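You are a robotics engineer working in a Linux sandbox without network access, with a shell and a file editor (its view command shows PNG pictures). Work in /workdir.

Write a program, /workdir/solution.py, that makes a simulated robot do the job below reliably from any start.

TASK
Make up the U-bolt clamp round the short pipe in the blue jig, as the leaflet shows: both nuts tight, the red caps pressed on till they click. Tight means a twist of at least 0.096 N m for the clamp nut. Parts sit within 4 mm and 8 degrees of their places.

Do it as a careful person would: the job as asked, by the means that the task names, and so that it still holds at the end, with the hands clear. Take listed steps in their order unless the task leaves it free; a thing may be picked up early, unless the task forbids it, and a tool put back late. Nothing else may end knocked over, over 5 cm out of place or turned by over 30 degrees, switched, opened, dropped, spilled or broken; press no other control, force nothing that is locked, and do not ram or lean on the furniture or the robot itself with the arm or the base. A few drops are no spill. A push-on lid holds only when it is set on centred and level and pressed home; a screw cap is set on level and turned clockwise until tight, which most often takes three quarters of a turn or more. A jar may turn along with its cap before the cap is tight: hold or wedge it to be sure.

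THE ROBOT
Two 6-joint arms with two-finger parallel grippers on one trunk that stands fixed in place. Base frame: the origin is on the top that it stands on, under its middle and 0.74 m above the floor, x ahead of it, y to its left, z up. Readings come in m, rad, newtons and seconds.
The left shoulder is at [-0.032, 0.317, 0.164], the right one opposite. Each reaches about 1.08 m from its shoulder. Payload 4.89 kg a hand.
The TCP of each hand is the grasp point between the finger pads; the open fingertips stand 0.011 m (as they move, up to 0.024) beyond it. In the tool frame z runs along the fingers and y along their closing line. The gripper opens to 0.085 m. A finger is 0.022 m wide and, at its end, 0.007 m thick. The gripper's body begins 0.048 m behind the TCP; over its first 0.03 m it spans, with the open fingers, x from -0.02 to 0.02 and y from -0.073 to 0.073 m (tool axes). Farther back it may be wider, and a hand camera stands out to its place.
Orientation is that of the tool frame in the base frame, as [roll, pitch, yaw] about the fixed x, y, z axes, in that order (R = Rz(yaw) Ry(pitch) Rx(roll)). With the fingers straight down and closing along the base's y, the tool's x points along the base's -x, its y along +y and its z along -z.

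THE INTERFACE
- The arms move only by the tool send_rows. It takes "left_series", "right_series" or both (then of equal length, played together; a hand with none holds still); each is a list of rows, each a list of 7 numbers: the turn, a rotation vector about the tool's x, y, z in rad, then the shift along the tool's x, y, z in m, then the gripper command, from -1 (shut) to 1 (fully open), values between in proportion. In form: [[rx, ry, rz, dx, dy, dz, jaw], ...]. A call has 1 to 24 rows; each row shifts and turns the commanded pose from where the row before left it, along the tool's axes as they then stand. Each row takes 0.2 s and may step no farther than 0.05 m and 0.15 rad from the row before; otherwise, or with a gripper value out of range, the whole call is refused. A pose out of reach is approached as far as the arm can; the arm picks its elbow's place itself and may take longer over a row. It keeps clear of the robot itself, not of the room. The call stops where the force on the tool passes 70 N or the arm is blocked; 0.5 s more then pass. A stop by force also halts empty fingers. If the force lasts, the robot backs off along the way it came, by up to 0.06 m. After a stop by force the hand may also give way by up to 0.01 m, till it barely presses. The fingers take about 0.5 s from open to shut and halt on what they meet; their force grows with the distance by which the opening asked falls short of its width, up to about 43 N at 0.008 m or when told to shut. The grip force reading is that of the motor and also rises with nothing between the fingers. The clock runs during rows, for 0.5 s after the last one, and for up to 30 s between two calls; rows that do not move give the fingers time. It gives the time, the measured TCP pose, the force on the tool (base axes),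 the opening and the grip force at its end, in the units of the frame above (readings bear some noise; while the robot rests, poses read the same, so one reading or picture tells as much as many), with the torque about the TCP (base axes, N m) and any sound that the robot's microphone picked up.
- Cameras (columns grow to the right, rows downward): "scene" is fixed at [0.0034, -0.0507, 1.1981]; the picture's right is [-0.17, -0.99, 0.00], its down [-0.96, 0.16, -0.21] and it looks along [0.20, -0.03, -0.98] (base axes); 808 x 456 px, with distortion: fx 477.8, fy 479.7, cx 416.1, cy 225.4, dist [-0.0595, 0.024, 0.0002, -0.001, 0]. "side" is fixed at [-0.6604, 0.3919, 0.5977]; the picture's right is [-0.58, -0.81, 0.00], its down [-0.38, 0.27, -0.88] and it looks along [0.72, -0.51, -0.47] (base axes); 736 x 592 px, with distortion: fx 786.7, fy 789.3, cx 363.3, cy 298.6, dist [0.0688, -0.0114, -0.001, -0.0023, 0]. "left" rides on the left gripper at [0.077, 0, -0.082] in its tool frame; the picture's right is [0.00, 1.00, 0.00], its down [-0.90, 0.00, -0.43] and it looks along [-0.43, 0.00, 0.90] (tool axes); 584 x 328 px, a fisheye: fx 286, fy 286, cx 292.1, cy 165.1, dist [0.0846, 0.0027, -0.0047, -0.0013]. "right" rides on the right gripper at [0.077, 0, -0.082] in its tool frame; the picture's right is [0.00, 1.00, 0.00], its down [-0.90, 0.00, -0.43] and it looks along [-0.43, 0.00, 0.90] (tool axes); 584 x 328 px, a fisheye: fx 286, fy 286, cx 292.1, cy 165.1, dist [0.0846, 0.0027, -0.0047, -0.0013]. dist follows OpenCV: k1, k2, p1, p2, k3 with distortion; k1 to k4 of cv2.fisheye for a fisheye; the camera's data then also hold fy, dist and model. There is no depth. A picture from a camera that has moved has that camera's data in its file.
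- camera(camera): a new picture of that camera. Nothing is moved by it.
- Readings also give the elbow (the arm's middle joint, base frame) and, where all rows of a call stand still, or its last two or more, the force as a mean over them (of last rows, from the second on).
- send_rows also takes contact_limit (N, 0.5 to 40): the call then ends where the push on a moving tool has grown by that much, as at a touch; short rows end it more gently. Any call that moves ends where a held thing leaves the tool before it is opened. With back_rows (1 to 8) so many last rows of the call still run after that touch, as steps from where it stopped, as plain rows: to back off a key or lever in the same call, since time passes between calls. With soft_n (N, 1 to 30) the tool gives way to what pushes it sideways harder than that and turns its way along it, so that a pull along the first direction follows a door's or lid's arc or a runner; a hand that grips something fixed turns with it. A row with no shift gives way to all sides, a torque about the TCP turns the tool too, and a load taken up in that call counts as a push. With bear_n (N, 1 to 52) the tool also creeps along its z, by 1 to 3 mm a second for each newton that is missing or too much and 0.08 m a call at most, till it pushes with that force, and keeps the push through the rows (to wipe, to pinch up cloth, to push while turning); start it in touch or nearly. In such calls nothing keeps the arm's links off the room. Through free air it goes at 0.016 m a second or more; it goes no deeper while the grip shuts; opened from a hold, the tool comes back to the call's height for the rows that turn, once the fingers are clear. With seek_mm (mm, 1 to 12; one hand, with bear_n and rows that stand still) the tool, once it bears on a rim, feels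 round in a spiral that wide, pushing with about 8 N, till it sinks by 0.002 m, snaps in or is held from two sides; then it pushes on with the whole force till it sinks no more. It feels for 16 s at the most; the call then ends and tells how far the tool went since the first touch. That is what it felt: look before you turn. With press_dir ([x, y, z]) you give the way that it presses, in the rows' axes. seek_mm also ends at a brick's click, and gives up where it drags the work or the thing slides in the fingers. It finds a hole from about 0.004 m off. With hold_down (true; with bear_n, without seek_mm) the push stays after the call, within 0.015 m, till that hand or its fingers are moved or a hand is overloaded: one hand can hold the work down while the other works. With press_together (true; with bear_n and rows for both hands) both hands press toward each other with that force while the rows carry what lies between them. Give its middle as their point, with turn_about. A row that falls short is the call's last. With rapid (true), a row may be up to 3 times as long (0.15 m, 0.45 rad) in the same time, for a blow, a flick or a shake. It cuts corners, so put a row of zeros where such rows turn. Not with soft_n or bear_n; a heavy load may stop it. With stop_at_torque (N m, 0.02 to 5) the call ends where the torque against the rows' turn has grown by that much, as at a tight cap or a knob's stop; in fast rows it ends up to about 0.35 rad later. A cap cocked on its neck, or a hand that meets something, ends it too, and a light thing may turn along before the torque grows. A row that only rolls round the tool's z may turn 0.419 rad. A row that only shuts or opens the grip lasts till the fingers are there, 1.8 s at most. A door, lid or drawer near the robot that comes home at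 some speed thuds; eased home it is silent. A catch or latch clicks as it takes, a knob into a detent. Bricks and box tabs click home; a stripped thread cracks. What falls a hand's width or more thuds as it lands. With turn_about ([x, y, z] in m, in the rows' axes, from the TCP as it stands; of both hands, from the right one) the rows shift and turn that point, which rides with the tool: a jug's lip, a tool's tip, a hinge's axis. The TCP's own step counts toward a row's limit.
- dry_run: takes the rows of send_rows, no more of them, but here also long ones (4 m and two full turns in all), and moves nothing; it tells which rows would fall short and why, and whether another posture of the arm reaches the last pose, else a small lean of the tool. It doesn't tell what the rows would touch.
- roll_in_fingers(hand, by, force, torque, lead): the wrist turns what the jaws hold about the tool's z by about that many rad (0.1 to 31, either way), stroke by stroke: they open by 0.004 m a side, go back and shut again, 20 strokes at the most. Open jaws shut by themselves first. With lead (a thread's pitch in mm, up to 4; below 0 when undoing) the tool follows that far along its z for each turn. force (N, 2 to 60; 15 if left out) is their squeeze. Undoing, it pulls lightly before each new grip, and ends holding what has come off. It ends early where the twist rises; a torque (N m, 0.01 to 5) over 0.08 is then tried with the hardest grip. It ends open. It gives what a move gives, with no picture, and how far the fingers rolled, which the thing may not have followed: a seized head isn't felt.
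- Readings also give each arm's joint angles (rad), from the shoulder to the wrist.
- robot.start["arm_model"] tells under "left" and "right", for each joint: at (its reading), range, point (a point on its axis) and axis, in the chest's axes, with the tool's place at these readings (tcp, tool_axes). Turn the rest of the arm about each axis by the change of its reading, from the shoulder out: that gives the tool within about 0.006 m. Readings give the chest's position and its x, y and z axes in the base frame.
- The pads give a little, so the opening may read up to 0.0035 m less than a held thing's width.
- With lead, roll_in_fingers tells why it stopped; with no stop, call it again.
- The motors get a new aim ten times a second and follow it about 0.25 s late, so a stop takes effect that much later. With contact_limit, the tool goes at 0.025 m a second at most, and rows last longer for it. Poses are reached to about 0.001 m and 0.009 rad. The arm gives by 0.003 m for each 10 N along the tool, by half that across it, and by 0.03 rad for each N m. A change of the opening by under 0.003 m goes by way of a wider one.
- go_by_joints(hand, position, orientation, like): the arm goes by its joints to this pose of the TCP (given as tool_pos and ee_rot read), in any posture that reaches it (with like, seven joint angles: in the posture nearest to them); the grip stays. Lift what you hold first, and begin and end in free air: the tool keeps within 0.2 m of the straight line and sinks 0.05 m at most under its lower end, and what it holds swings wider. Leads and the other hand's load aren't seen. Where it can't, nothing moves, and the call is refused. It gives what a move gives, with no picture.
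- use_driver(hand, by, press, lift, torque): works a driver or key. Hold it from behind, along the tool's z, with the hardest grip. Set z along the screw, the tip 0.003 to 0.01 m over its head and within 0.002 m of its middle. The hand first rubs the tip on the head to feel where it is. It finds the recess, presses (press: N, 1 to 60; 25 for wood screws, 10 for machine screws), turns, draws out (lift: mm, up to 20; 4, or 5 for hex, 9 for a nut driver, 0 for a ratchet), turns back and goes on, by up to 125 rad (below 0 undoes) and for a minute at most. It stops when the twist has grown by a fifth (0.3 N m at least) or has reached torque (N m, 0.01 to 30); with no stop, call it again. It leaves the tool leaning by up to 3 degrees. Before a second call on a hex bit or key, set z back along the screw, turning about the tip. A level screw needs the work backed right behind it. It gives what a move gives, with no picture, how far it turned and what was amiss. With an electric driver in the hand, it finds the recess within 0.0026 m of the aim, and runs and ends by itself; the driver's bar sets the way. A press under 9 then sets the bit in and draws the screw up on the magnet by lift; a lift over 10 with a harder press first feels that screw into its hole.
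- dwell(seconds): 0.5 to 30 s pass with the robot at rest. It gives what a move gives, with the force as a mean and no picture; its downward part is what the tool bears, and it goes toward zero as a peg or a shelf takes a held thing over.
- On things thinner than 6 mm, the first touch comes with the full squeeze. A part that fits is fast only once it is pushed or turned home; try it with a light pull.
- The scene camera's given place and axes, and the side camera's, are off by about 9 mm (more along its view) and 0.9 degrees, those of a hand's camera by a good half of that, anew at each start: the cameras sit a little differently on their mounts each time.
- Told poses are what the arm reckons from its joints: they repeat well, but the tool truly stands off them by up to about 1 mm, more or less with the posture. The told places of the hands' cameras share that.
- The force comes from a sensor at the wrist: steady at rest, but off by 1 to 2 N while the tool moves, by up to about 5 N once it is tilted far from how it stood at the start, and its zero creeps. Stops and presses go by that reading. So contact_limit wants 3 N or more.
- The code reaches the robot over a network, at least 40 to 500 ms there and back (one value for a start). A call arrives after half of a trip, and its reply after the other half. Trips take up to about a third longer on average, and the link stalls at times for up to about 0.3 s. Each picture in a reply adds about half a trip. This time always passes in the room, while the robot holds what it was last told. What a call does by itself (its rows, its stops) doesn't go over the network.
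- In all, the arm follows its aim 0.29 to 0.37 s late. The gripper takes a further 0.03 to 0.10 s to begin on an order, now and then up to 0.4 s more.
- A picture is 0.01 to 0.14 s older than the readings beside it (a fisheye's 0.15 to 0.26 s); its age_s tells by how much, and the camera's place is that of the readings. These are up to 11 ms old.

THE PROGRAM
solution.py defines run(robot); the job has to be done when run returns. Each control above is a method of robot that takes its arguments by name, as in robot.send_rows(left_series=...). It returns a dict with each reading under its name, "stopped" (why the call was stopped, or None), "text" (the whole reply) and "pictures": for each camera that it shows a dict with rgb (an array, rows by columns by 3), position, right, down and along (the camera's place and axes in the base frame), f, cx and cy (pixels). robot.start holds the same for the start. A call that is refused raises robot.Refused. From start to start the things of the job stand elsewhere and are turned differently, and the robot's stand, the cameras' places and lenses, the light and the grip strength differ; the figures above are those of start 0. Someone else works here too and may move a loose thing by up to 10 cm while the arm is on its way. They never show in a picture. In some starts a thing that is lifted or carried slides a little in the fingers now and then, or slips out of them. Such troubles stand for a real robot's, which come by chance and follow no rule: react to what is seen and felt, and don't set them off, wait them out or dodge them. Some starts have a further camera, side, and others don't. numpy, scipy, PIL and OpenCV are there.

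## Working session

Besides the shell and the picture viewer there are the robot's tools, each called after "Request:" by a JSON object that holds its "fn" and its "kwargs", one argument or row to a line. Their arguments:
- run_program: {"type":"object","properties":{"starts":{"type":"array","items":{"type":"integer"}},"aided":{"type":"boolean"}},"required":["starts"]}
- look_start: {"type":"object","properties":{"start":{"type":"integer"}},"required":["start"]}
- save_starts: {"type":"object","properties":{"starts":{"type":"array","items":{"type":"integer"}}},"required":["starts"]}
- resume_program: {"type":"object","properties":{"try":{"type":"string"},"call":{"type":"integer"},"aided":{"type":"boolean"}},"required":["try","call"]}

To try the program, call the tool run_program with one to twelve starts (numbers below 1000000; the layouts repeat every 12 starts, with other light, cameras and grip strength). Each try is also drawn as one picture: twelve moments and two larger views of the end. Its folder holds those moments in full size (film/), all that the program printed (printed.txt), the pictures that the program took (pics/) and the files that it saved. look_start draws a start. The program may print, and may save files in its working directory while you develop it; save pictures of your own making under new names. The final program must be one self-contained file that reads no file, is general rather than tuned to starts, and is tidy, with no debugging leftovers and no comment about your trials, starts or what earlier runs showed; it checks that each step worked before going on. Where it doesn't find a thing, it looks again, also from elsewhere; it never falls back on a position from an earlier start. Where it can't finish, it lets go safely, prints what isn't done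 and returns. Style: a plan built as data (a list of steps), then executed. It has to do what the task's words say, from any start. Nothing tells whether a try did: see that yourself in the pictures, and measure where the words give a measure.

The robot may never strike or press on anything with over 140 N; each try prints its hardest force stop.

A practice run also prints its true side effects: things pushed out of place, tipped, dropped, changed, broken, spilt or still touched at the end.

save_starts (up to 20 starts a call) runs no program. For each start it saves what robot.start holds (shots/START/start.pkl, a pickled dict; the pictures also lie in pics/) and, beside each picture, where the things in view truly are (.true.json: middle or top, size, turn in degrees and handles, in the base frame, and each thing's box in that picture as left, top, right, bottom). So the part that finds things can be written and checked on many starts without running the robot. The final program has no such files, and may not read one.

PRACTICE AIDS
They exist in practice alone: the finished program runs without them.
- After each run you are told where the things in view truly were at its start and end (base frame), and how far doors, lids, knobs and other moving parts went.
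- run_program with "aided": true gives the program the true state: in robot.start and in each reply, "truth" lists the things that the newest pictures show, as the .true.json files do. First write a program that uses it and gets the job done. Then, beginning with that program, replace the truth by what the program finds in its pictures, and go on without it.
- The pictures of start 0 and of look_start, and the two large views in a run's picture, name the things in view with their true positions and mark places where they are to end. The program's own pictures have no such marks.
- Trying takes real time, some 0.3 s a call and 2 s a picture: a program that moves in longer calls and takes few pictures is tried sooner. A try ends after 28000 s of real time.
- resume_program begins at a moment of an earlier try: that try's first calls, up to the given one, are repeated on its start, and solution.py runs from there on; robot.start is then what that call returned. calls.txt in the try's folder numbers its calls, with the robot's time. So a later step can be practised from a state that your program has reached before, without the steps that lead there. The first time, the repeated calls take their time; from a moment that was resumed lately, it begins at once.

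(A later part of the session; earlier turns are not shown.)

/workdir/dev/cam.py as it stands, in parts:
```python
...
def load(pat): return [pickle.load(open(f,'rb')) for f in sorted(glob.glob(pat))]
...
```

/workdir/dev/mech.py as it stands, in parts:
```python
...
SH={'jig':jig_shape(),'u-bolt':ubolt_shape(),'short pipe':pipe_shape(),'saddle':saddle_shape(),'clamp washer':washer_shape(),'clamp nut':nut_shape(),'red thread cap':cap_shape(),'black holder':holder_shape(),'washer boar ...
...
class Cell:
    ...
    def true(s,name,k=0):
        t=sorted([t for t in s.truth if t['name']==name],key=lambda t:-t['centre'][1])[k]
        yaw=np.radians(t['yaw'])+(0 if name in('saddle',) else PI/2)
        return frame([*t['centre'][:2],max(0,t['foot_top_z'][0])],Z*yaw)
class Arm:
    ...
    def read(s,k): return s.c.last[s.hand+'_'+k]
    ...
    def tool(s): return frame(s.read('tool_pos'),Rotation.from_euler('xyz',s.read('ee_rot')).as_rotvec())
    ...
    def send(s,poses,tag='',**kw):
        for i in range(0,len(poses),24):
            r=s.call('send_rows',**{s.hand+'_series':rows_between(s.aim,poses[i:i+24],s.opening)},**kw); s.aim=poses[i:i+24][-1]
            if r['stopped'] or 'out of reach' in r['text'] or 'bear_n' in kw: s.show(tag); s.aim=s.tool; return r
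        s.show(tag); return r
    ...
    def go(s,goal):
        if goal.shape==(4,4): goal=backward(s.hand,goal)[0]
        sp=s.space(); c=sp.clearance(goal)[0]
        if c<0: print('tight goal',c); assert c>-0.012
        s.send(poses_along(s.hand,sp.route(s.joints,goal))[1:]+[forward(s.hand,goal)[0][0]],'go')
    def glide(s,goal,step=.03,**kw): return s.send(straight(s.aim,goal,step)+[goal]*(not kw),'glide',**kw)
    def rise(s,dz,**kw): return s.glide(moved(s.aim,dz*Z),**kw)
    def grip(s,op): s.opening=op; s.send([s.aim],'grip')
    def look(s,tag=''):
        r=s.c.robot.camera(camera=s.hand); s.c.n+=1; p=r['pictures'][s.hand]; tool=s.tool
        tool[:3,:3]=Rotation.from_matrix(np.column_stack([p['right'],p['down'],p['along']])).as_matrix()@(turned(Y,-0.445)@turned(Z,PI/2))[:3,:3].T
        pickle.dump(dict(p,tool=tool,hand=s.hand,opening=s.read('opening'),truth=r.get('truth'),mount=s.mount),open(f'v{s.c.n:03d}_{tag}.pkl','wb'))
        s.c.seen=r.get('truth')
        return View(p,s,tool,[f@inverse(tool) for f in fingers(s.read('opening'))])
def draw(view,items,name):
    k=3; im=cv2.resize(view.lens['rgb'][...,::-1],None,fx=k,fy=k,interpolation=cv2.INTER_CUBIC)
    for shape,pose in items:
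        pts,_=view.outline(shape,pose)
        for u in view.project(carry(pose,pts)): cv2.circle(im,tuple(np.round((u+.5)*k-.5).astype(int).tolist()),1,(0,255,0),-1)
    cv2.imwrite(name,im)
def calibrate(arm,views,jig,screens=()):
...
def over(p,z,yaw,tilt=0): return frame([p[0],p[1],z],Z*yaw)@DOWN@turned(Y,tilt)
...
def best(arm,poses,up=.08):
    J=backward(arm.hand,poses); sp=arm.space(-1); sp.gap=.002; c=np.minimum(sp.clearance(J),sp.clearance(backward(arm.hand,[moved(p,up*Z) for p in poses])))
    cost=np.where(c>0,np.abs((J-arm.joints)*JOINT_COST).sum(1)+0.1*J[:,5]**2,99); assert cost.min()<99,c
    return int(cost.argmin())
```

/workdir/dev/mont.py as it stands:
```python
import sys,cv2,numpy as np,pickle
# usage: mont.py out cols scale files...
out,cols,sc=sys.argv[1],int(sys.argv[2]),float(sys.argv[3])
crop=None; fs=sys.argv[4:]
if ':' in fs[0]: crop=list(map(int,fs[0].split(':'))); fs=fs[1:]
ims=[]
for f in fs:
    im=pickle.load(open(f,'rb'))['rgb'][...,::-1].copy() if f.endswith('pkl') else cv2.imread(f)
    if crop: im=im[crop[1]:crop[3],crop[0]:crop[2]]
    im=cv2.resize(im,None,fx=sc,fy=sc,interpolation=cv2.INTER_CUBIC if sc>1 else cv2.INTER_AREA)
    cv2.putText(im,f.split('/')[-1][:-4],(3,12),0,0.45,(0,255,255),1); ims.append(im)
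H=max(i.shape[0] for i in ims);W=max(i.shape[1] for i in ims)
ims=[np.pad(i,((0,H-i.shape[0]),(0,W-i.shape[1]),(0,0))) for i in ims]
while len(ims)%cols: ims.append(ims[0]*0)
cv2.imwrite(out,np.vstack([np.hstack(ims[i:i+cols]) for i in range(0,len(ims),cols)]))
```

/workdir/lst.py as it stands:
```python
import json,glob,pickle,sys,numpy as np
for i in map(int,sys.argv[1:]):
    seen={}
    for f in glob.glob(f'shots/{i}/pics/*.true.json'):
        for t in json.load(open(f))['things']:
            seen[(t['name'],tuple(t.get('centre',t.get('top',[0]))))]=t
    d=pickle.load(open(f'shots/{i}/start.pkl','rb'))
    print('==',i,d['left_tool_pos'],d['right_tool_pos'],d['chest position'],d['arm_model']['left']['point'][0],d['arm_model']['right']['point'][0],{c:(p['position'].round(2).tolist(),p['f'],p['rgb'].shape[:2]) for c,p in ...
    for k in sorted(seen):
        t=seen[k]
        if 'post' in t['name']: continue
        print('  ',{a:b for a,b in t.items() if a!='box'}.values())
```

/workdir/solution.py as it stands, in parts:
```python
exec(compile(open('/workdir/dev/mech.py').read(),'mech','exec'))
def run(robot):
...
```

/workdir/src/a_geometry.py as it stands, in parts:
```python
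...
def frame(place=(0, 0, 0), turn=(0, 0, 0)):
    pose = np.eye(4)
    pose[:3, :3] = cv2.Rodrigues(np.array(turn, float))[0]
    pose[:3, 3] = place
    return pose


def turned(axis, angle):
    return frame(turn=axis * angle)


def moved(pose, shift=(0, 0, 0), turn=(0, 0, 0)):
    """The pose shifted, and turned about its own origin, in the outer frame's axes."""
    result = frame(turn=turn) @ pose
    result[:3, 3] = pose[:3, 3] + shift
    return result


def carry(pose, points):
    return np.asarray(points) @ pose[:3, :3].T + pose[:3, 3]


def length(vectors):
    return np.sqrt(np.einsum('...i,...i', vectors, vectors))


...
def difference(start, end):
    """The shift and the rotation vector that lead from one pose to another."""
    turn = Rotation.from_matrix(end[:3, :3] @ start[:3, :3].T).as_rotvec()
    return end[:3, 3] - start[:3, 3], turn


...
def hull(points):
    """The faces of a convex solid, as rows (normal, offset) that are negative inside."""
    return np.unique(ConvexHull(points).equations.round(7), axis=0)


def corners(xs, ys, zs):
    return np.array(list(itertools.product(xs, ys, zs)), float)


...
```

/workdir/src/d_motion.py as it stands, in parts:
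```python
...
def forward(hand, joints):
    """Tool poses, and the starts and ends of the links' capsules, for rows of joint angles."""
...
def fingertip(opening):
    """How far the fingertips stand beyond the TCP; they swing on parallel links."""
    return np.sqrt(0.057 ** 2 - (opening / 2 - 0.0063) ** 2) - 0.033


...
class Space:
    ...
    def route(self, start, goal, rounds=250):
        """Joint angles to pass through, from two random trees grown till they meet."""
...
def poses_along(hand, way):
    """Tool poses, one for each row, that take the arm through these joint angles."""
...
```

View /tmp/m.png

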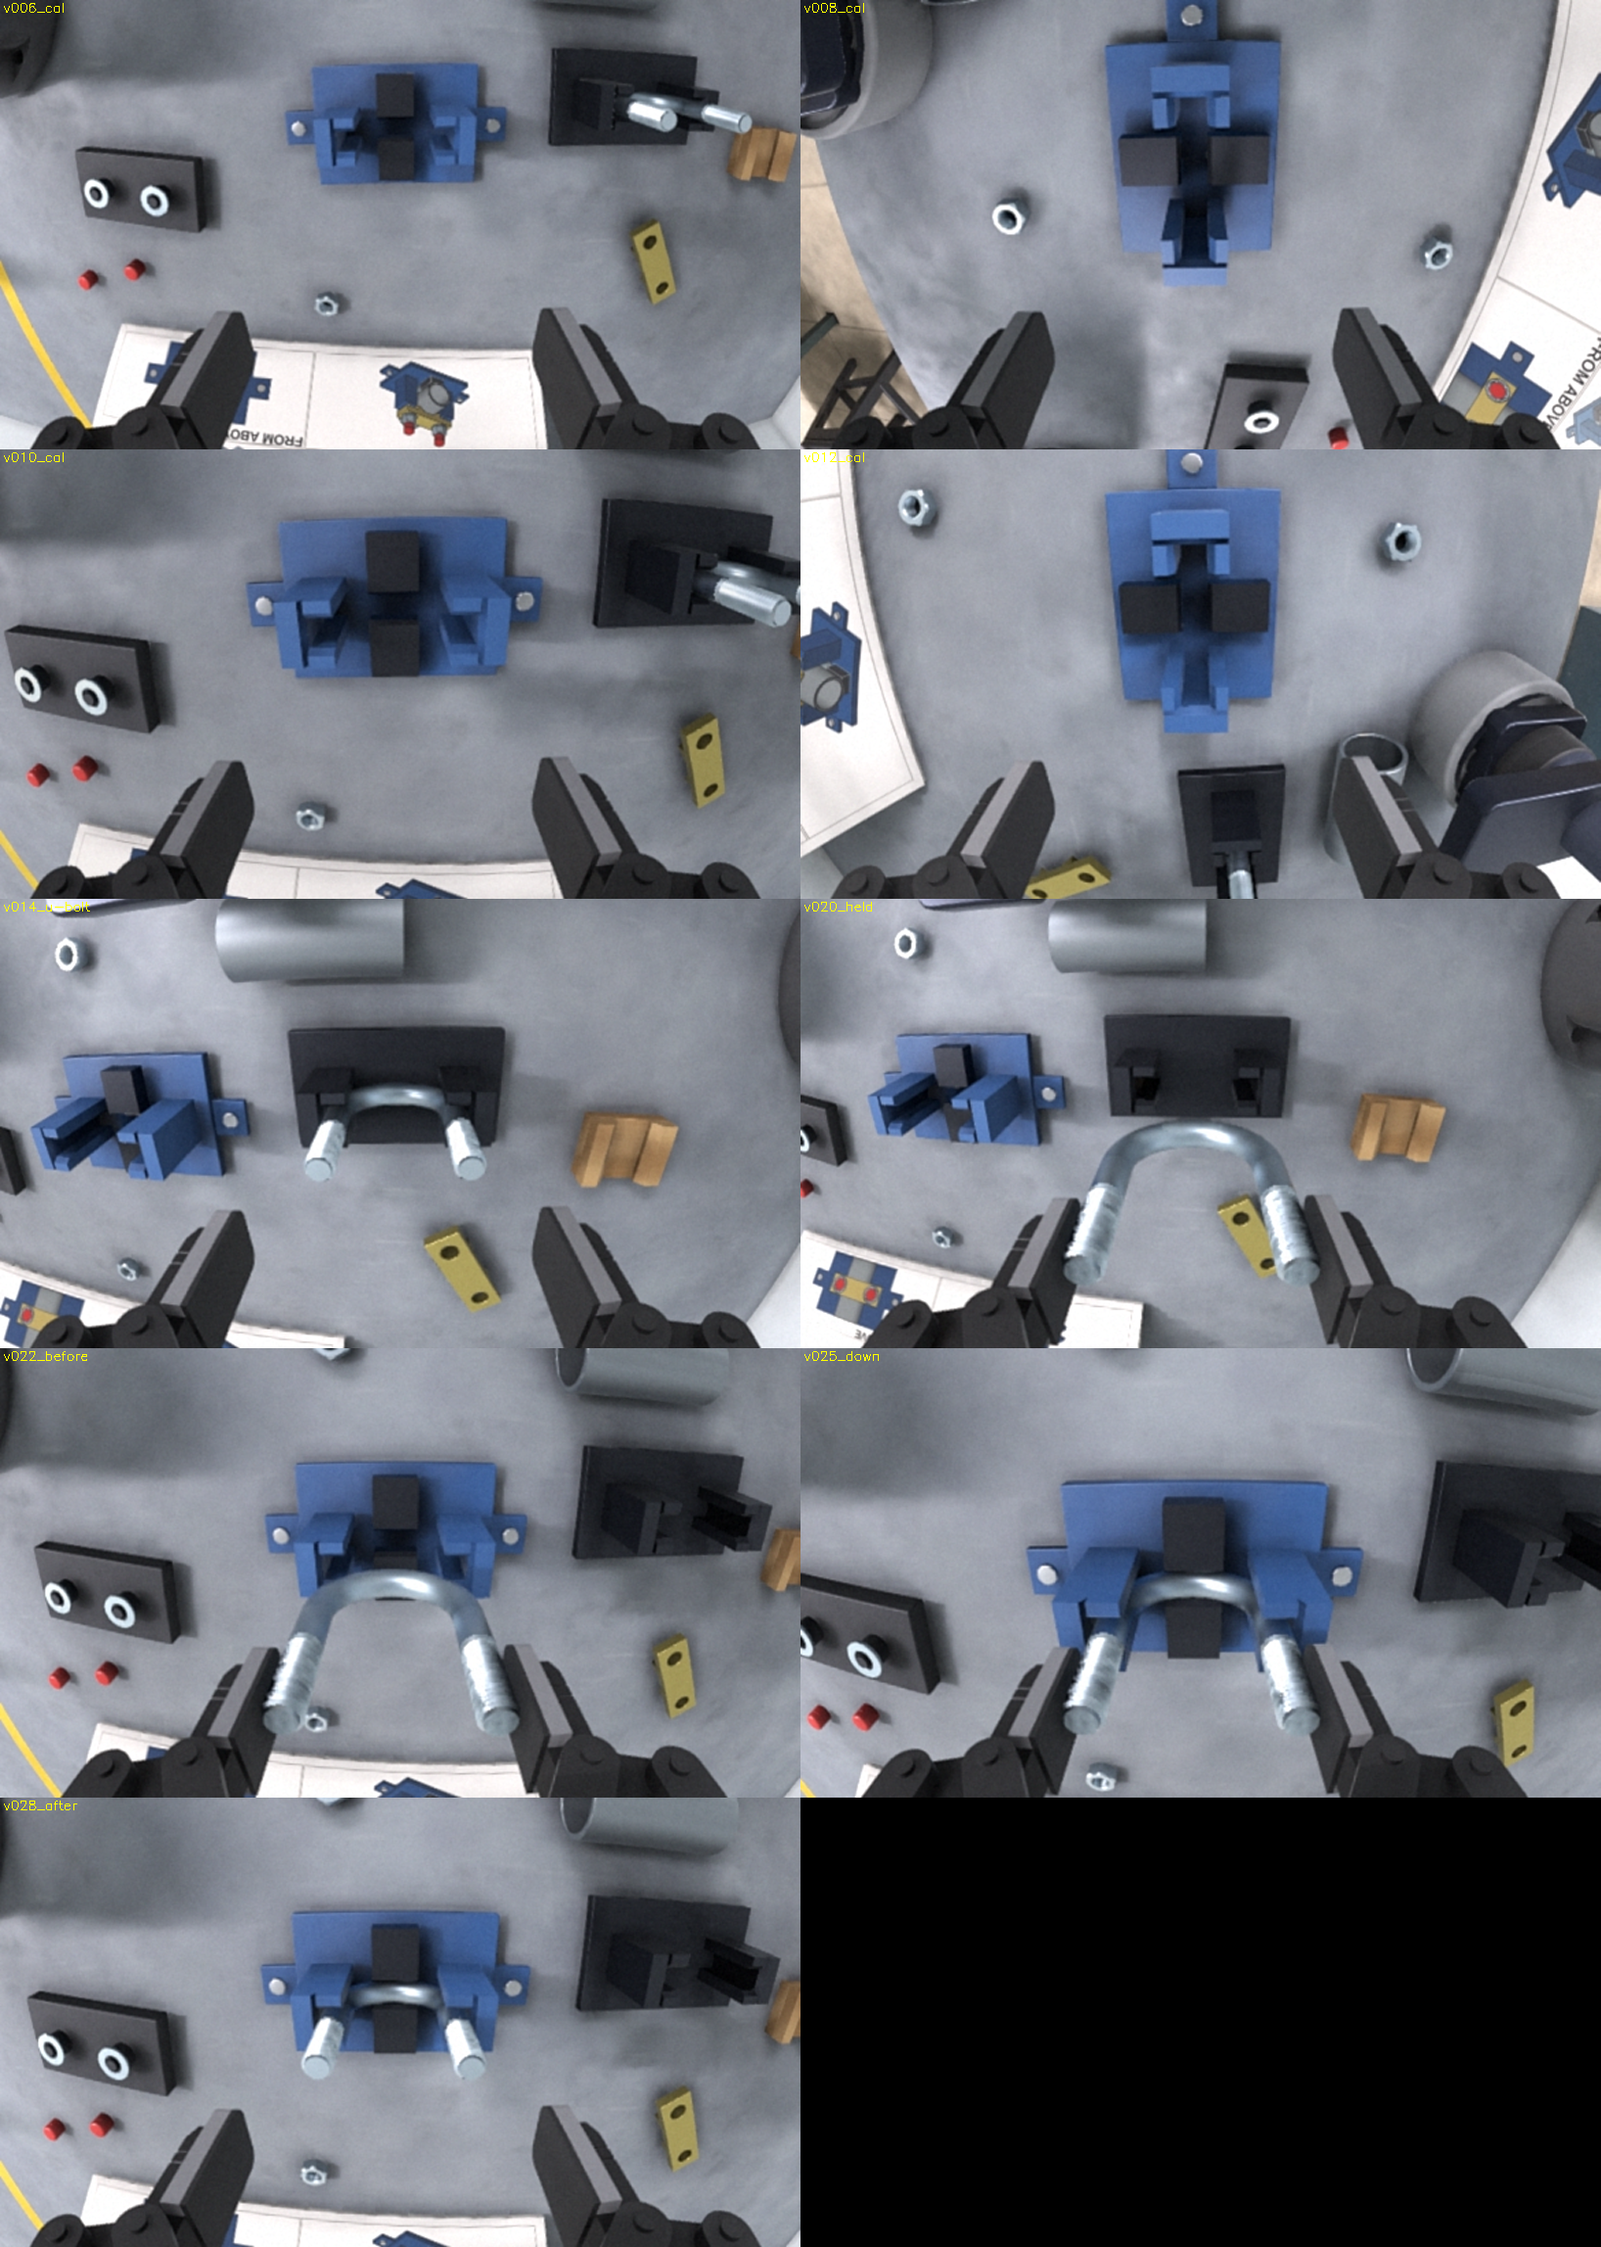

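```bash
cd /workdir && cat > dev/lay.py <<'E'
import json,glob,pickle,sys,numpy as np
def things(i):
    seen={}
    for f in glob.glob(f'/workdir/shots/{i}/pics/*.true.json'):
        for t in json.load(open(f))['things']:
            if 'centre' in t: seen[(t['name'],tuple(t['centre']))]=t
    return [seen[k] for k in sorted(seen)]
if __name__=='__main__':
  for i in map(int,sys.argv[1:]):
    d=pickle.load(open(f'/workdir/shots/{i}/start.pkl','rb'))
    print(i,'L',d['left_tool_pos'],'R',d['right_tool_pos'],list(d['pictures']))
    print('   ','; '.join(f"{t['name'].split()[-1]} {t['centre'][0]*1000:.0f},{t['centre'][1]*1000:.0f}"+(f"@{t['yaw']:.0f}" if t['name'].split()[-1] not in('nut','cap','washer') and 'yaw' in t else '') for t in things(i) if 'post' not in t['name'] and t['name'] not in('clamp washer','black holder')))
E
python dev/lay.py 0 1 2 3 4 5 6 7 8 9 10 11 12 13 14 15 16 17 18 19; cat runs/006_start2/calls.txt | head -5
```

```text
0 L [0.3854, -0.0489, 0.3194] R [0.5092, -0.5292, 0.2602] ['scene', 'right', 'left', 'side']
    nut 131,-323; nut 238,49; leaflet 413,-57@-76; cap -4,-282; cap 65,-266; saddle 1,165@68; pipe 296,295@52; u-bolt 207,146@-82; board 171,-182@-75
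1 L [0.5362, 0.1664, 0.3463] R [0.5899, -0.3191, 0.3349] ['scene', 'right', 'left', 'side']
    nut 46,-244; nut 261,-67; leaflet 463,-14@-87; cap 107,-29; cap 148,-6; saddle 283,229@131; pipe 292,64@50; u-bolt 136,124@-59
2 L [0.3846, -0.0564, 0.3197] R [0.3062, -0.7778, 0.3254] ['scene', 'right', 'left', 'side']
    rail 115,-740@-90; nut 82,-113; nut 341,-142; leaflet 484,-165@-94; holder 115,-740@-90; cap 307,-322; cap 320,-387; saddle 305,145@-149; pipe 84,49@2; u-bolt 166,90@-87; sign 151,-740@-90
3 L [0.5165, 0.221, 0.3081] R [0.5236, -0.2018, 0.2901] ['scene', 'right', 'left', 'side']
    nut -23,-97; nut 178,-309; leaflet 471,28@-87; rest 200,290@-90; cap 167,123; cap 322,-164; saddle 310,31@48; pipe 54,249@-18; u-bolt 229,180@-90
4 L [0.5931, -0.0234, 0.2908] R [0.5134, -0.583, 0.3465] ['scene', 'right', 'left', 'side']
    nut 81,-189; nut 259,9; leaflet 438,11@-98; cap 166,-217; cap 252,-178; saddle 45,-103@112; pipe 108,107@120; u-bolt 224,102@-96
5 L [0.5539, 0.0895, 0.3628] R [0.4745, -0.2994, 0.3292] ['scene', 'right', 'left', 'side']
    nut 67,-58; nut 400,-342; leaflet 457,-29@-93; cap 194,-170; saddle 375,290@120; pipe 27,94@95; u-bolt 250,151@-76; board 232,-289@-93
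6 L [0.4742, -0.019, 0.2609] R [0.4611, -0.5349, 0.3012] ['scene', 'right', 'left', 'side']
    nut -19,-347; nut 101,-229; leaflet 483,-113@-97; cap 87,-160; cap 138,-320; saddle 303,-123@-147; pipe 97,160@-114; u-bolt 285,73@-91; board 280,-268@-71
7 L [0.3868, -0.0357, 0.3429] R [0.4835, -0.5468, 0.2678] ['scene', 'right', 'left', 'side']
    nut -18,-178; nut 291,-166; leaflet 459,36@-89; cap 116,-304; cap 291,-123; saddle 63,-96@-45; pipe 278,-10@-1; u-bolt 287,115@-88; board 310,-291@-74
8 L [0.559, 0.0496, 0.2933] R [0.4768, -0.5024, 0.3435] ['scene', 'right', 'left', 'side']
    nut 52,-273; nut 88,-69; leaflet 446,-94@-81; cap 154,-219; cap 282,-94; saddle 60,255@143; pipe 245,42@-111; u-bolt 157,113@-63; board 257,-309@-76
9 L [0.5557, 0.0754, 0.3107] R [0.566, -0.5713, 0.2598] ['scene', 'right', 'left', 'side']
    nut 4,-281; nut 129,-259; leaflet 472,-113@-89; cap 234,-211; cap 241,-176; saddle 319,187@80; pipe 316,292@110; u-bolt 201,88@-61
10 L [0.5396, 0.1533, 0.3499] R [0.5282, -0.302, 0.304] ['scene', 'right', 'left', 'side']
    nut 100,-110; nut 259,-117; leaflet 458,-69@-87; cap 23,-109; cap 110,-26; saddle 54,109@76; pipe 371,317@-90; u-bolt 260,150@-72; board 220,-248@-114
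11 L [0.3885, -0.0177, 0.2675] R [0.5132, -0.2825, 0.2715] ['scene', 'right', 'left', 'side']
    nut 78,-129; nut 277,-163; leaflet 428,-63@-95; rest 200,240@-90; cap 82,-89; cap 235,-405; saddle 329,287@5; pipe 40,274@-8; u-bolt 171,108@-120
12 L [0.3853, -0.0506, 0.2941] R [0.4655, -0.5359, 0.2957] ['scene', 'right', 'left', 'side']
    nut 131,-323; nut 238,49; leaflet 413,-57@-76; cap -4,-282; cap 65,-266; saddle 1,165@68; pipe 296,295@52; u-bolt 207,146@-82; board 171,-182@-75
13 L [0.5231, 0.2028, 0.3104] R [0.531, -0.2768, 0.3318] ['scene', 'right', 'left', 'side']
    nut 46,-244; nut 261,-67; leaflet 463,-14@-87; rest 200,240@-90; cap 107,-29; cap 148,-6; saddle 283,229@131; pipe 292,63@50; u-bolt 136,124@-59; board 241,-314@-99
14 L [0.4676, -0.0807, 0.3215] R [0.3922, -0.4718, 0.2772] ['scene', 'right', 'left', 'side']
    nut 82,-113; nut 341,-142; leaflet 484,-165@-94; cap 307,-322; cap 320,-387; saddle 305,145@-149; pipe 84,49@2; u-bolt 166,90@-87; board 229,-291@-99; sign 151,-740@-90
15 L [0.5403, 0.1505, 0.3011] R [0.5706, -0.2289, 0.2969] ['scene', 'right', 'left', 'side']
    nut -23,-97; nut 178,-309; leaflet 471,28@-87; cap 167,123; cap 322,-164; saddle 310,31@48; pipe 54,249@-18; u-bolt 229,180@-90
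16 L [0.3834, -0.0617, 0.3255] R [0.4804, -0.6252, 0.3502] ['scene', 'right', 'left', 'side']
    nut 81,-189; nut 259,9; leaflet 438,11@-98; cap 166,-217; cap 252,-178; saddle 45,-103@112; pipe 108,107@120; u-bolt 224,102@-96
17 L [0.5599, 0.0389, 0.3199] R [0.5586, -0.4088, 0.2702] ['scene', 'right', 'left', 'side']
    nut 67,-58; nut 400,-342; leaflet 457,-30@-93; cap 41,-264; cap 194,-170; saddle 375,290@120; pipe 27,94@95; u-bolt 250,151@-76; board 232,-289@-93
18 L [0.3809, -0.0764, 0.3558] R [0.4717, -0.5877, 0.31] ['scene', 'right', 'left', 'side']
    nut -19,-347; nut 101,-229; leaflet 483,-113@-97; cap 87,-160; cap 138,-320; saddle 303,-123@-147; pipe 97,160@-114; u-bolt 285,73@-91; board 280,-268@-71
19 L [0.5592, -0.0467, 0.3041] R [0.4394, -0.6502, 0.3179] ['scene', 'right', 'left', 'side']
    rail 115,-740@-90; nut -18,-178; nut 291,-166; leaflet 459,36@-89; cap 116,-304; cap 291,-123; saddle 63,-96@-45; pipe 278,-10@-1; u-bolt 287,115@-88; sign 151,-740@-90
1 1.3 s send_rows
2 2.5 s send_rows
3 8.2 s send_rows
4 9.4 s send_rows
5 14.9 s send_rows
```

```bash
cd /workdir && python - <<'E'
import re
s=open('dev/mech.py').read()
s=s.replace("""        s.send(poses_along(s.hand,sp.route(s.joints,goal))[1:]+[forward(s.hand,goal)[0][0]],'go')
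""","""        s.send(poses_along(s.hand,sp.route(s.joints,goal))[1:]+[forward(s.hand,goal)[0][0]]*2,'go'); s.aim=s.tool
""")
s+='''
def pick(c,a,name,k,yaws,op,w,tipz,off=0,up=.08):
    T=c.true(name,k); sh=SH[name]
    G=[turned(Z,y)@over([0,0],tipz+fingertip(w),0)@frame(-off*X) for y in yaws]; G=G[best(a,[T@g for g in G],up)]
    a.opening=op; H=T@G; H[2,3]=.135 if name!='u-bolt' else .14; a.go(H); 
    if name!='u-bolt': a.glide(moved(P:=T@G,.05*Z))
    v=a.look(name.split()[-1])
    P,sup=fit(sh,T,[v],[.003,.003,0,0,0,.1*(len(yaws)<8)]); print(name,'fit-true',difference(T,P),sup); draw(v,[(sh,P)],f'o{c.n:03d}.png')
    a.glide(moved(P@G,.035*Z)); a.glide(P@G,step=.005,contact_limit=5); a.grip(0); grip=inverse(a.tool)@P
    a.rise(.03,step=.01); a.rise(max(.145,a.aim[2,3]+.06)-a.aim[2,3]); v=a.look('held')
    Q,sup=fit(sh,v.tool@grip,[v],[.003,.001,0,0,0,0],axes=v.tool[:3,:3]); print('held',difference(grip,inverse(v.tool)@Q),sup,grip[:3,3]); draw(v,[(sh,Q)],f'o{c.n:03d}.png')
    return inverse(G)
def report(c,jig):
    for t in c.seen:
        if 'centre' in t and length(np.array(t['centre'][:2])-jig[:2,3])<.05: print('   ',list(t.values()))
def place(c,a,jig,grip,T,yaws,above,op):
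    G=[T@turned(Z,y)@inverse(grip) for y in yaws]; G=G[best(a,G)]
    H=moved(G,above*Z); a.go(moved(H,max(0,.145-H[2,3])*Z)); a.look('before'); a.glide(H)
    a.glide(moved(G,-.004*Z),step=.005,contact_limit=6); a.look('down'); report(c,jig)
    if op: a.grip(op); a.rise(.14-a.aim[2,3]); a.look('after'); report(c,jig)
def begin(robot):
    c=Cell(robot); import sys; sys.path.insert(0,'/workdir/dev'); import lay,os
    k=int(os.getcwd().split('start')[-1].split('_')[0])%12; c.truth=lay.things(k)
    t=[t for t in c.truth if t['name']=='leaflet'][0]
    c.leaf=hull(carry(frame([*t['centre'][:2],0],Z*np.radians(t['yaw']+90)),np.vstack([corners((-.0965,.0965),(-.21,.21),[0]),corners((.085,.0965),(-.21,.21),[.267])])))
    return c,c.arms['left'],c.arms['right']
'''
open('dev/mech.py','w').write(s)
E
python dev/mont.py /tmp/m.png 3 0.8 $(for i in 0 1 2 3 4 5 6 7 8 9 10 11; do echo shots/$i/pics/000_scene.png; done); ls shots/7/pics; python lst.py 7 | cut -c1-200
```

```text
000_left.json
000_left.png
000_left.true.json
000_right.json
000_right.png
000_right.true.json
000_scene.json
000_scene.png
000_scene.true.json
000_side.json
000_side.png
000_side.true.json
== 7 [0.3868, -0.0357, 0.3429] [0.4835, -0.5468, 0.2678] [0.0001, -0.0001, 0.164] [0.06, 0.42, 0.0] [0.06, -0.42, 0.0] {'scene': ([-0.13, 0.29, 0.96], 542.2, (456, 808)), 'right': ([0.41, -0.55, 0.35]
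   dict_values(['black holder', [0.287, 0.115, 0.026], [0.12, 0.07, 0.051], -88.0, 0, [0.0, 0.051]])
   dict_values(['clamp nut', [-0.018, -0.178, 0.005], [0.019, 0.022, 0.01], -38.0, 0, [0.0, 0.01]])
   dict_values(['clamp nut', [0.291, -0.166, 0.005], [0.019, 0.022, 0.01], 39.0, 0, [0.0, 0.01]])
   dict_values(['clamp washer', [0.302, -0.264, 0.027], [0.024, 0.024, 0.002], -74.0, 0, [0.026, 0.029]])
   dict_values(['clamp washer', [0.318, -0.318, 0.027], [0.024, 0.024, 0.002], -74.0, 0, [0.026, 0.029]])
   dict_values(['leaflet', [0.459, 0.036, 0.133], [0.42, 0.193, 0.265], -89.0, 0, [0.0, 0.265]])
   dict_values(['red thread cap', [0.116, -0.304, 0.008], [0.016, 0.016, 0.015], -11.0, 0, [0.0, 0.015]])
   dict_values(['red thread cap', [0.291, -0.123, 0.008], [0.016, 0.016, 0.015], 81.0, 0, [0.0, 0.015]])
   dict_values(['saddle', [0.063, -0.096, 0.008], [0.084, 0.026, 0.016], -45.0, 0, [0.0, 0.017]])
   dict_values(['short pipe', [0.278, -0.01, 0.021], [0.042, 0.084, 0.042], -1.0, 7, [-0.003, 0.045]])
   dict_values(['u-bolt', [0.287, 0.115, 0.051], [0.07, 0.012, 0.089], -88.0, 1, [0.007, 0.096]])
   dict_values(['washer board', [0.31, -0.291, 0.015], [0.116, 0.06, 0.03], -74.0, 0, [0.0, 0.031]])
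```

View /tmp/m.png

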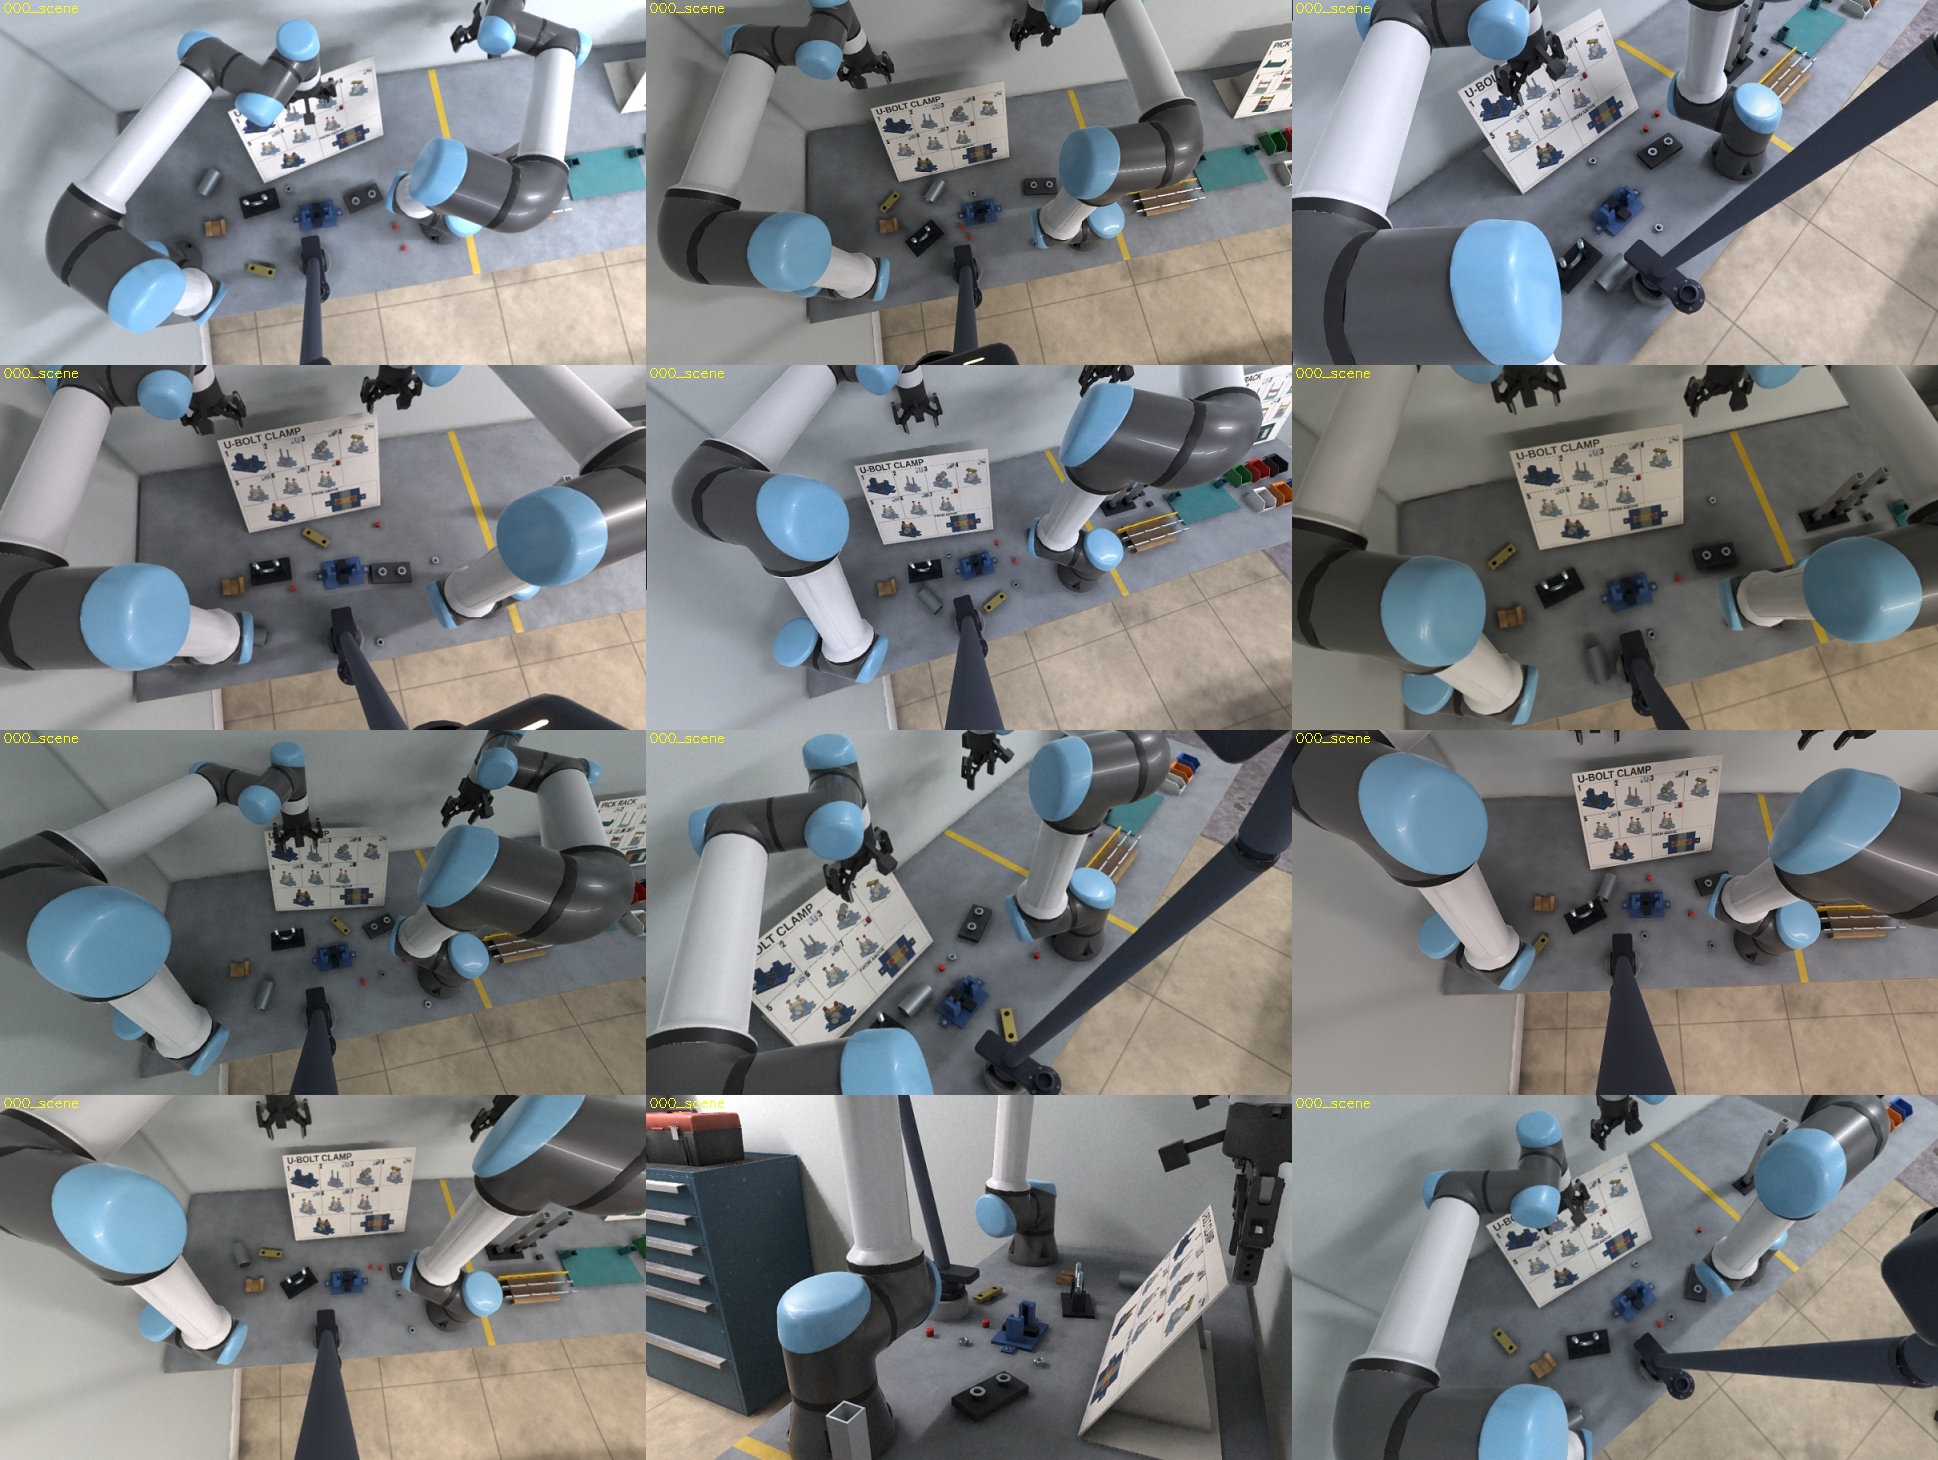

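```bash
cd /workdir && cat dev/cam.py | head -40; python - <<'E'
import pickle,numpy as np,cv2
px={0:(318,215),1:(980-646,211),2:(1617-1292,211),3:(343,572-365),4:(975-646,565-365),5:(1627-1292,592-365),6:(334,958-730),7:(962-646,1000-730),8:(1647-1292,904-730),9:(348,1282-1095),10:(1020-646,1338-1095),11:(1635-1292,1301-1095)}
for i,u in px.items():
    p=pickle.load(open(f'shots/{i}/start.pkl','rb'))['pictures']['scene']
    u=np.array(u)/.8
    d=p['along']+p['right']*(u[0]-p['cx'])/p['f']+p['down']*(u[1]-p['cy'])/p['f']
    print(i,(p['position']+d*(0.015-p['position'][2])/d[2]).round(3))
E
```

```text
import numpy as np,cv2,pickle,glob
from scipy.spatial.transform import Rotation as Rot
from scipy.optimize import least_squares
def load(pat): return [pickle.load(open(f,'rb')) for f in sorted(glob.glob(pat))]
def ext(p,c):
    R=np.column_stack([p['right'],p['down'],p['along']]); u,_,vt=np.linalg.svd(R); R=u@vt
    return p['position']+R@c[:3], R@Rot.from_rotvec(c[3:6]).as_matrix()
def proj(p,c,X):
    t,R=ext(p,c); Y=(np.asarray(X,float)-t)@R
    k=p['dist']
    if p['model']=='fisheye':
        r=np.hypot(Y[...,0],Y[...,1])+1e-12; th=np.arctan2(r,Y[...,2]); t2=th*th
        s=th*(1+t2*(k[0]+t2*(k[1]+t2*(k[2]+t2*k[3]))))/r
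        if len(c)>6: s=s*(1+c[6])
        a,b=Y[...,0]*s,Y[...,1]*s
    else:
        x,y=Y[...,0]/Y[...,2],Y[...,1]/Y[...,2]; r2=x*x+y*y; s=1+r2*(k[0]+r2*k[1])
        a=x*s+2*k[2]*x*y+k[3]*(r2+2*x*x); b=y*s+k[2]*(r2+2*y*y)+2*k[3]*x*y
    return np.stack([p['f']*a+p['cx'],p['fy']*b+p['cy']],-1)
def camray(p,uv):
    uv=np.asarray(uv,float); a=(uv[...,0]-p['cx'])/p['f']; b=(uv[...,1]-p['cy'])/p['fy']; d=np.hypot(a,b)+1e-12; k=p['dist']; th=d.copy()
    for _ in range(15):
        t2=th*th; th=d/(1+t2*(k[0]+t2*(k[1]+t2*(k[2]+t2*k[3])*(p['model']=='fisheye'))))
    if p['model']!='fisheye': th=np.arctan(th)
    return np.stack([a/d*np.sin(th),b/d*np.sin(th),np.cos(th)],-1)
def ray(p,c,uv):
    t,R=ext(p,c); return t,camray(p,uv)@R.T
def hit(p,c,uv,z):
    t,d=ray(p,c,uv); return t+d*((z-t[2])/d[...,2:3])
def tri(obs,c):
    A=np.zeros((3,3));b=np.zeros(3)
    for p,uv in obs:
        t,d=ray(p,c,uv); M=np.eye(3)-np.outer(d,d); A+=M; b+=M@t
    X=np.linalg.solve(A,b); return X,[np.linalg.norm(proj(p,c,X)-uv).round(1) for p,uv in obs]
def ortho(p,c,x0,x1,y0,y1,z,res):
    xs=np.arange(x1,x0,-res); ys=np.arange(y1,y0,-res); Y,X=np.meshgrid(ys,xs)
    uv=proj(p,c,np.stack([X,Y,X*0+z],-1)).astype(np.float32)
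    return cv2.remap(p['rgb'],uv[...,0],uv[...,1],cv2.INTER_CUBIC)
def siftcal(P):
    s=cv2.SIFT_create(contrastThreshold=0.02); K=[]
0 [ 0.149 -0.029  0.015]
1 [ 0.182 -0.077  0.015]
2 [ 0.19  -0.076  0.015]
3 [ 0.189 -0.043  0.015]
4 [ 0.196 -0.09   0.015]
5 [ 0.186 -0.023  0.015]
6 [ 0.197 -0.068  0.015]
7 [ 0.198 -0.071  0.015]
8 [ 0.184 -0.075  0.015]
9 [ 0.178 -0.086  0.015]
10 [ 0.194 -0.05   0.015]
11 [ 0.175 -0.074  0.015]
```

```bash
cd /workdir && cat > solution.py <<'E'
exec(compile(open('/workdir/dev/mech.py').read(),'mech','exec'))
def run(robot):
    c,L,R=begin(robot)
    for a in (L,R): a.rise(.37-a.aim[2,3])
    L.go(PARKED['left'])
    jig=frame([.19,-.08,0]); V=[]
    for yaw,z in[(PI,.2),(PI/2,.125),(PI,.125),(PI*1.5,.125)]:
        R.go(over(jig[:3,3],z,yaw)@frame(-.025*X)); V.append(R.look('cal'))
    jig=calibrate(R,V,jig); pickle.dump((jig,R.mount),open('cal.pkl','wb'))
    g=pick(c,R,'u-bolt',0,[0,PI],.085,.07,.064); place(c,R,jig,g,moved(jig,.008*Z),[0,PI],.055,.085)
    g=pick(c,R,'short pipe',0,[0,PI],.06,.042,.012,.029); place(c,R,jig,g,moved(jig,.0205*Z),[0,PI],.08,.056)
    g=pick(c,R,'saddle',0,[0,PI],.04,.026,.009); place(c,R,jig,g,moved(jig,.054*Z),[PI/2,-PI/2],.045,.036)
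E
```

```text
(no output)
```

Request:
{"fn": "run_program", "kwargs": {
  "starts": [7],
  "aided": true
}}

```text
start 7: the program ran to its end; ended at 128 s after 62 calls; force stops 0; side effects: none; picture: runs/007_start7/film.png
truly, at the start (base frame, m): u-bolt middle [0.287, 0.115, 0.051], turned -88.0 degrees; short pipe middle [0.278, -0.01, 0.021], turned -1.0 degrees; saddle middle [0.063, -0.096, 0.008], turned -45.0 degrees; clamp washer middle [0.302, -0.264, 0.027], turned -74.0 degrees; clamp washer middle [0.318, -0.318, 0.027], turned -74.0 degrees; clamp nut middle [-0.018, -0.178, 0.005], turned -38.0 degrees; red thread cap middle [0.291, -0.123, 0.008], turned 81.0 degrees; clamp nut middle [0.291, -0.166, 0.005], turned 39.0 degrees; red thread cap middle [0.116, -0.304, 0.008], turned -11.0 degrees; leaflet middle [0.459, 0.036, 0.133], turned -89.0 degrees; rack post middle [0.261, -0.664, 0.128], turned -90.0 degrees; rack post middle [0.261, -0.736, 0.128], turned -90.0 degrees; post holder middle [0.265, -0.7, 0.015], turned -90.0 degrees; black holder middle [0.287, 0.115, 0.026], turned -88.0 degrees; washer board middle [0.31, -0.291, 0.015], turned -74.0 degrees
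truly, at the end (base frame, m): u-bolt middle [0.19, -0.079, 0.051], turned -90.0 degrees; short pipe middle [0.189, -0.08, 0.042], turned -90.0 degrees; saddle middle [0.19, -0.079, 0.063], turned -90.0 degrees; clamp washer middle [0.302, -0.264, 0.027], turned -74.0 degrees; clamp washer middle [0.318, -0.318, 0.027], turned -74.0 degrees; clamp nut middle [-0.018, -0.178, 0.005], turned -38.0 degrees; red thread cap middle [0.291, -0.123, 0.008], turned 81.0 degrees; clamp nut middle [0.291, -0.166, 0.005], turned 39.0 degrees; red thread cap middle [0.116, -0.304, 0.008], turned -11.0 degrees; black holder middle [0.287, 0.115, 0.026], turned -88.0 degrees; washer board middle [0.31, -0.291, 0.015], turned -74.0 degrees; leaflet middle [0.459, 0.036, 0.133], turned -89.0 degrees; pipe rest middle [0.2, 0.24, 0.01], turned -90.0 degrees
0635 -0.0953  0.136 ] err [0.5 0.7 1. ] F [-0.2, -0.1, 0.3] T [0.05, -0.04, -0.02] op 0.0405 0.1  
#47 glide r 103.1 [ 0.0623 -0.0964  0.0821] err [-0.7 -0.4 -0.5] F [0.0, 0.2, 0.1] T [-0.01, 0.01, 0.0] op 0.0405 0.0  
saddle fit-true (array([0.0003, 0.0004, 0.    ]), array([0.    , 0.    , 0.0005])) 0.67430836
#49 glide r 105.5 [ 0.0626 -0.0961  0.0674] err [-0.7 -0.5 -0.2] F [0.2, -0.2, 0.7] T [0.03, 0.02, 0.01] op 0.0405 0.1  
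#50 glide r 108.3 [ 0.0626 -0.0957  0.0319] err [-0.7 -0.1 -0.7] F [0.3, 0.0, 0.6] T [0.03, 0.02, 0.0] op 0.0405 0.1  
#51 grip r 109.8 [ 0.0625 -0.0958  0.0321] err [-0.8 -0.2 -0.5] F [-0.1, 0.1, 0.6] T [-0.01, -0.03, 0.0] op 0.0261 25.6  
#52 glide r 112.0 [ 0.0625 -0.0962  0.0616] err [-0.8 -0.6 -1. ] F [0.0, -0.2, -2.0] T [0.04, -0.01, -0.03] op 0.0261 25.9  
#53 glide r 114.0 [ 0.0626 -0.096   0.144 ] err [-0.7 -0.4 -1. ] F [-0.3, 0.0, -1.6] T [0.02, -0.06, -0.03] op 0.0261 26.1  
held (array([-0.0006,  0.001 , -0.    ]), array([ 0., -0., -0.])) 0.56830704 [ 0.0003 -0.0008  0.0321]
#55 go r 117.6 [ 0.19   -0.0804  0.1438] err [-0.3 -0.4 -1.2] F [-0.7, -0.2, -1.4] T [0.05, -0.11, -0.02] op 0.0261 25.9  
#57 glide r 119.8 [ 0.1898 -0.0796  0.1317] err [-0.5  0.4  0.1] F [-0.3, -0.1, -1.1] T [0.03, -0.05, 0.0] op 0.0261 26.1  
#58 glide r 123.2 [ 0.1907 -0.0789  0.0876] err [0.4 1.1 5. ] F [0.2, -0.4, 1.0] T [0.03, -0.04, -0.01] op 0.0261 25.9 stopped in row 10 (right hand): the force on the tool changed by as much as was asked; the commanded pose now lies on the row's line, as far along as the tool got {'stopped in row 10 (right hand)': "the force on the tool changed by as much as was asked; the commanded pose now lies on the row's line, as far along as the tool got"}
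    ['u-bolt', [0.19, -0.079, 0.051], [0.07, 0.012, 0.089], -90.0, 1, [0.006, 0.096]]
    ['short pipe', [0.189, -0.08, 0.042], [0.042, 0.084, 0.042], -90.0, 8, [0.018, 0.066]]
    ['saddle', [0.19, -0.079, 0.063], [0.084, 0.026, 0.016], -90.0, 0, [0.055, 0.072]]
#60 grip r 125.5 [ 0.1902 -0.0794  0.0875] err [-0.5 -0.5 -0.1] F [-0.6, -0.4, 0.0] T [0.08, -0.1, -0.02] op 0.0363 0.1  
#61 glide r 127.2 [ 0.1899 -0.0797  0.1401] err [-0.8 -0.8  0.1] F [-0.5, -0.1, 0.1] T [0.03, -0.07, -0.04] op 0.0363 0.1  
    ['u-bolt', [0.19, -0.079, 0.051], [0.07, 0.012, 0.089], -90.0, 1, [0.006, 0.097]]
    ['short pipe', [0.189, -0.08, 0.042], [0.042, 0.084, 0.042], -90.0, 8, [0.017, 0.066]]
    ['saddle', [0.19, -0.079, 0.063], [0.084, 0.026, 0.016], -90.0, 1, [0.055, 0.072]]
```

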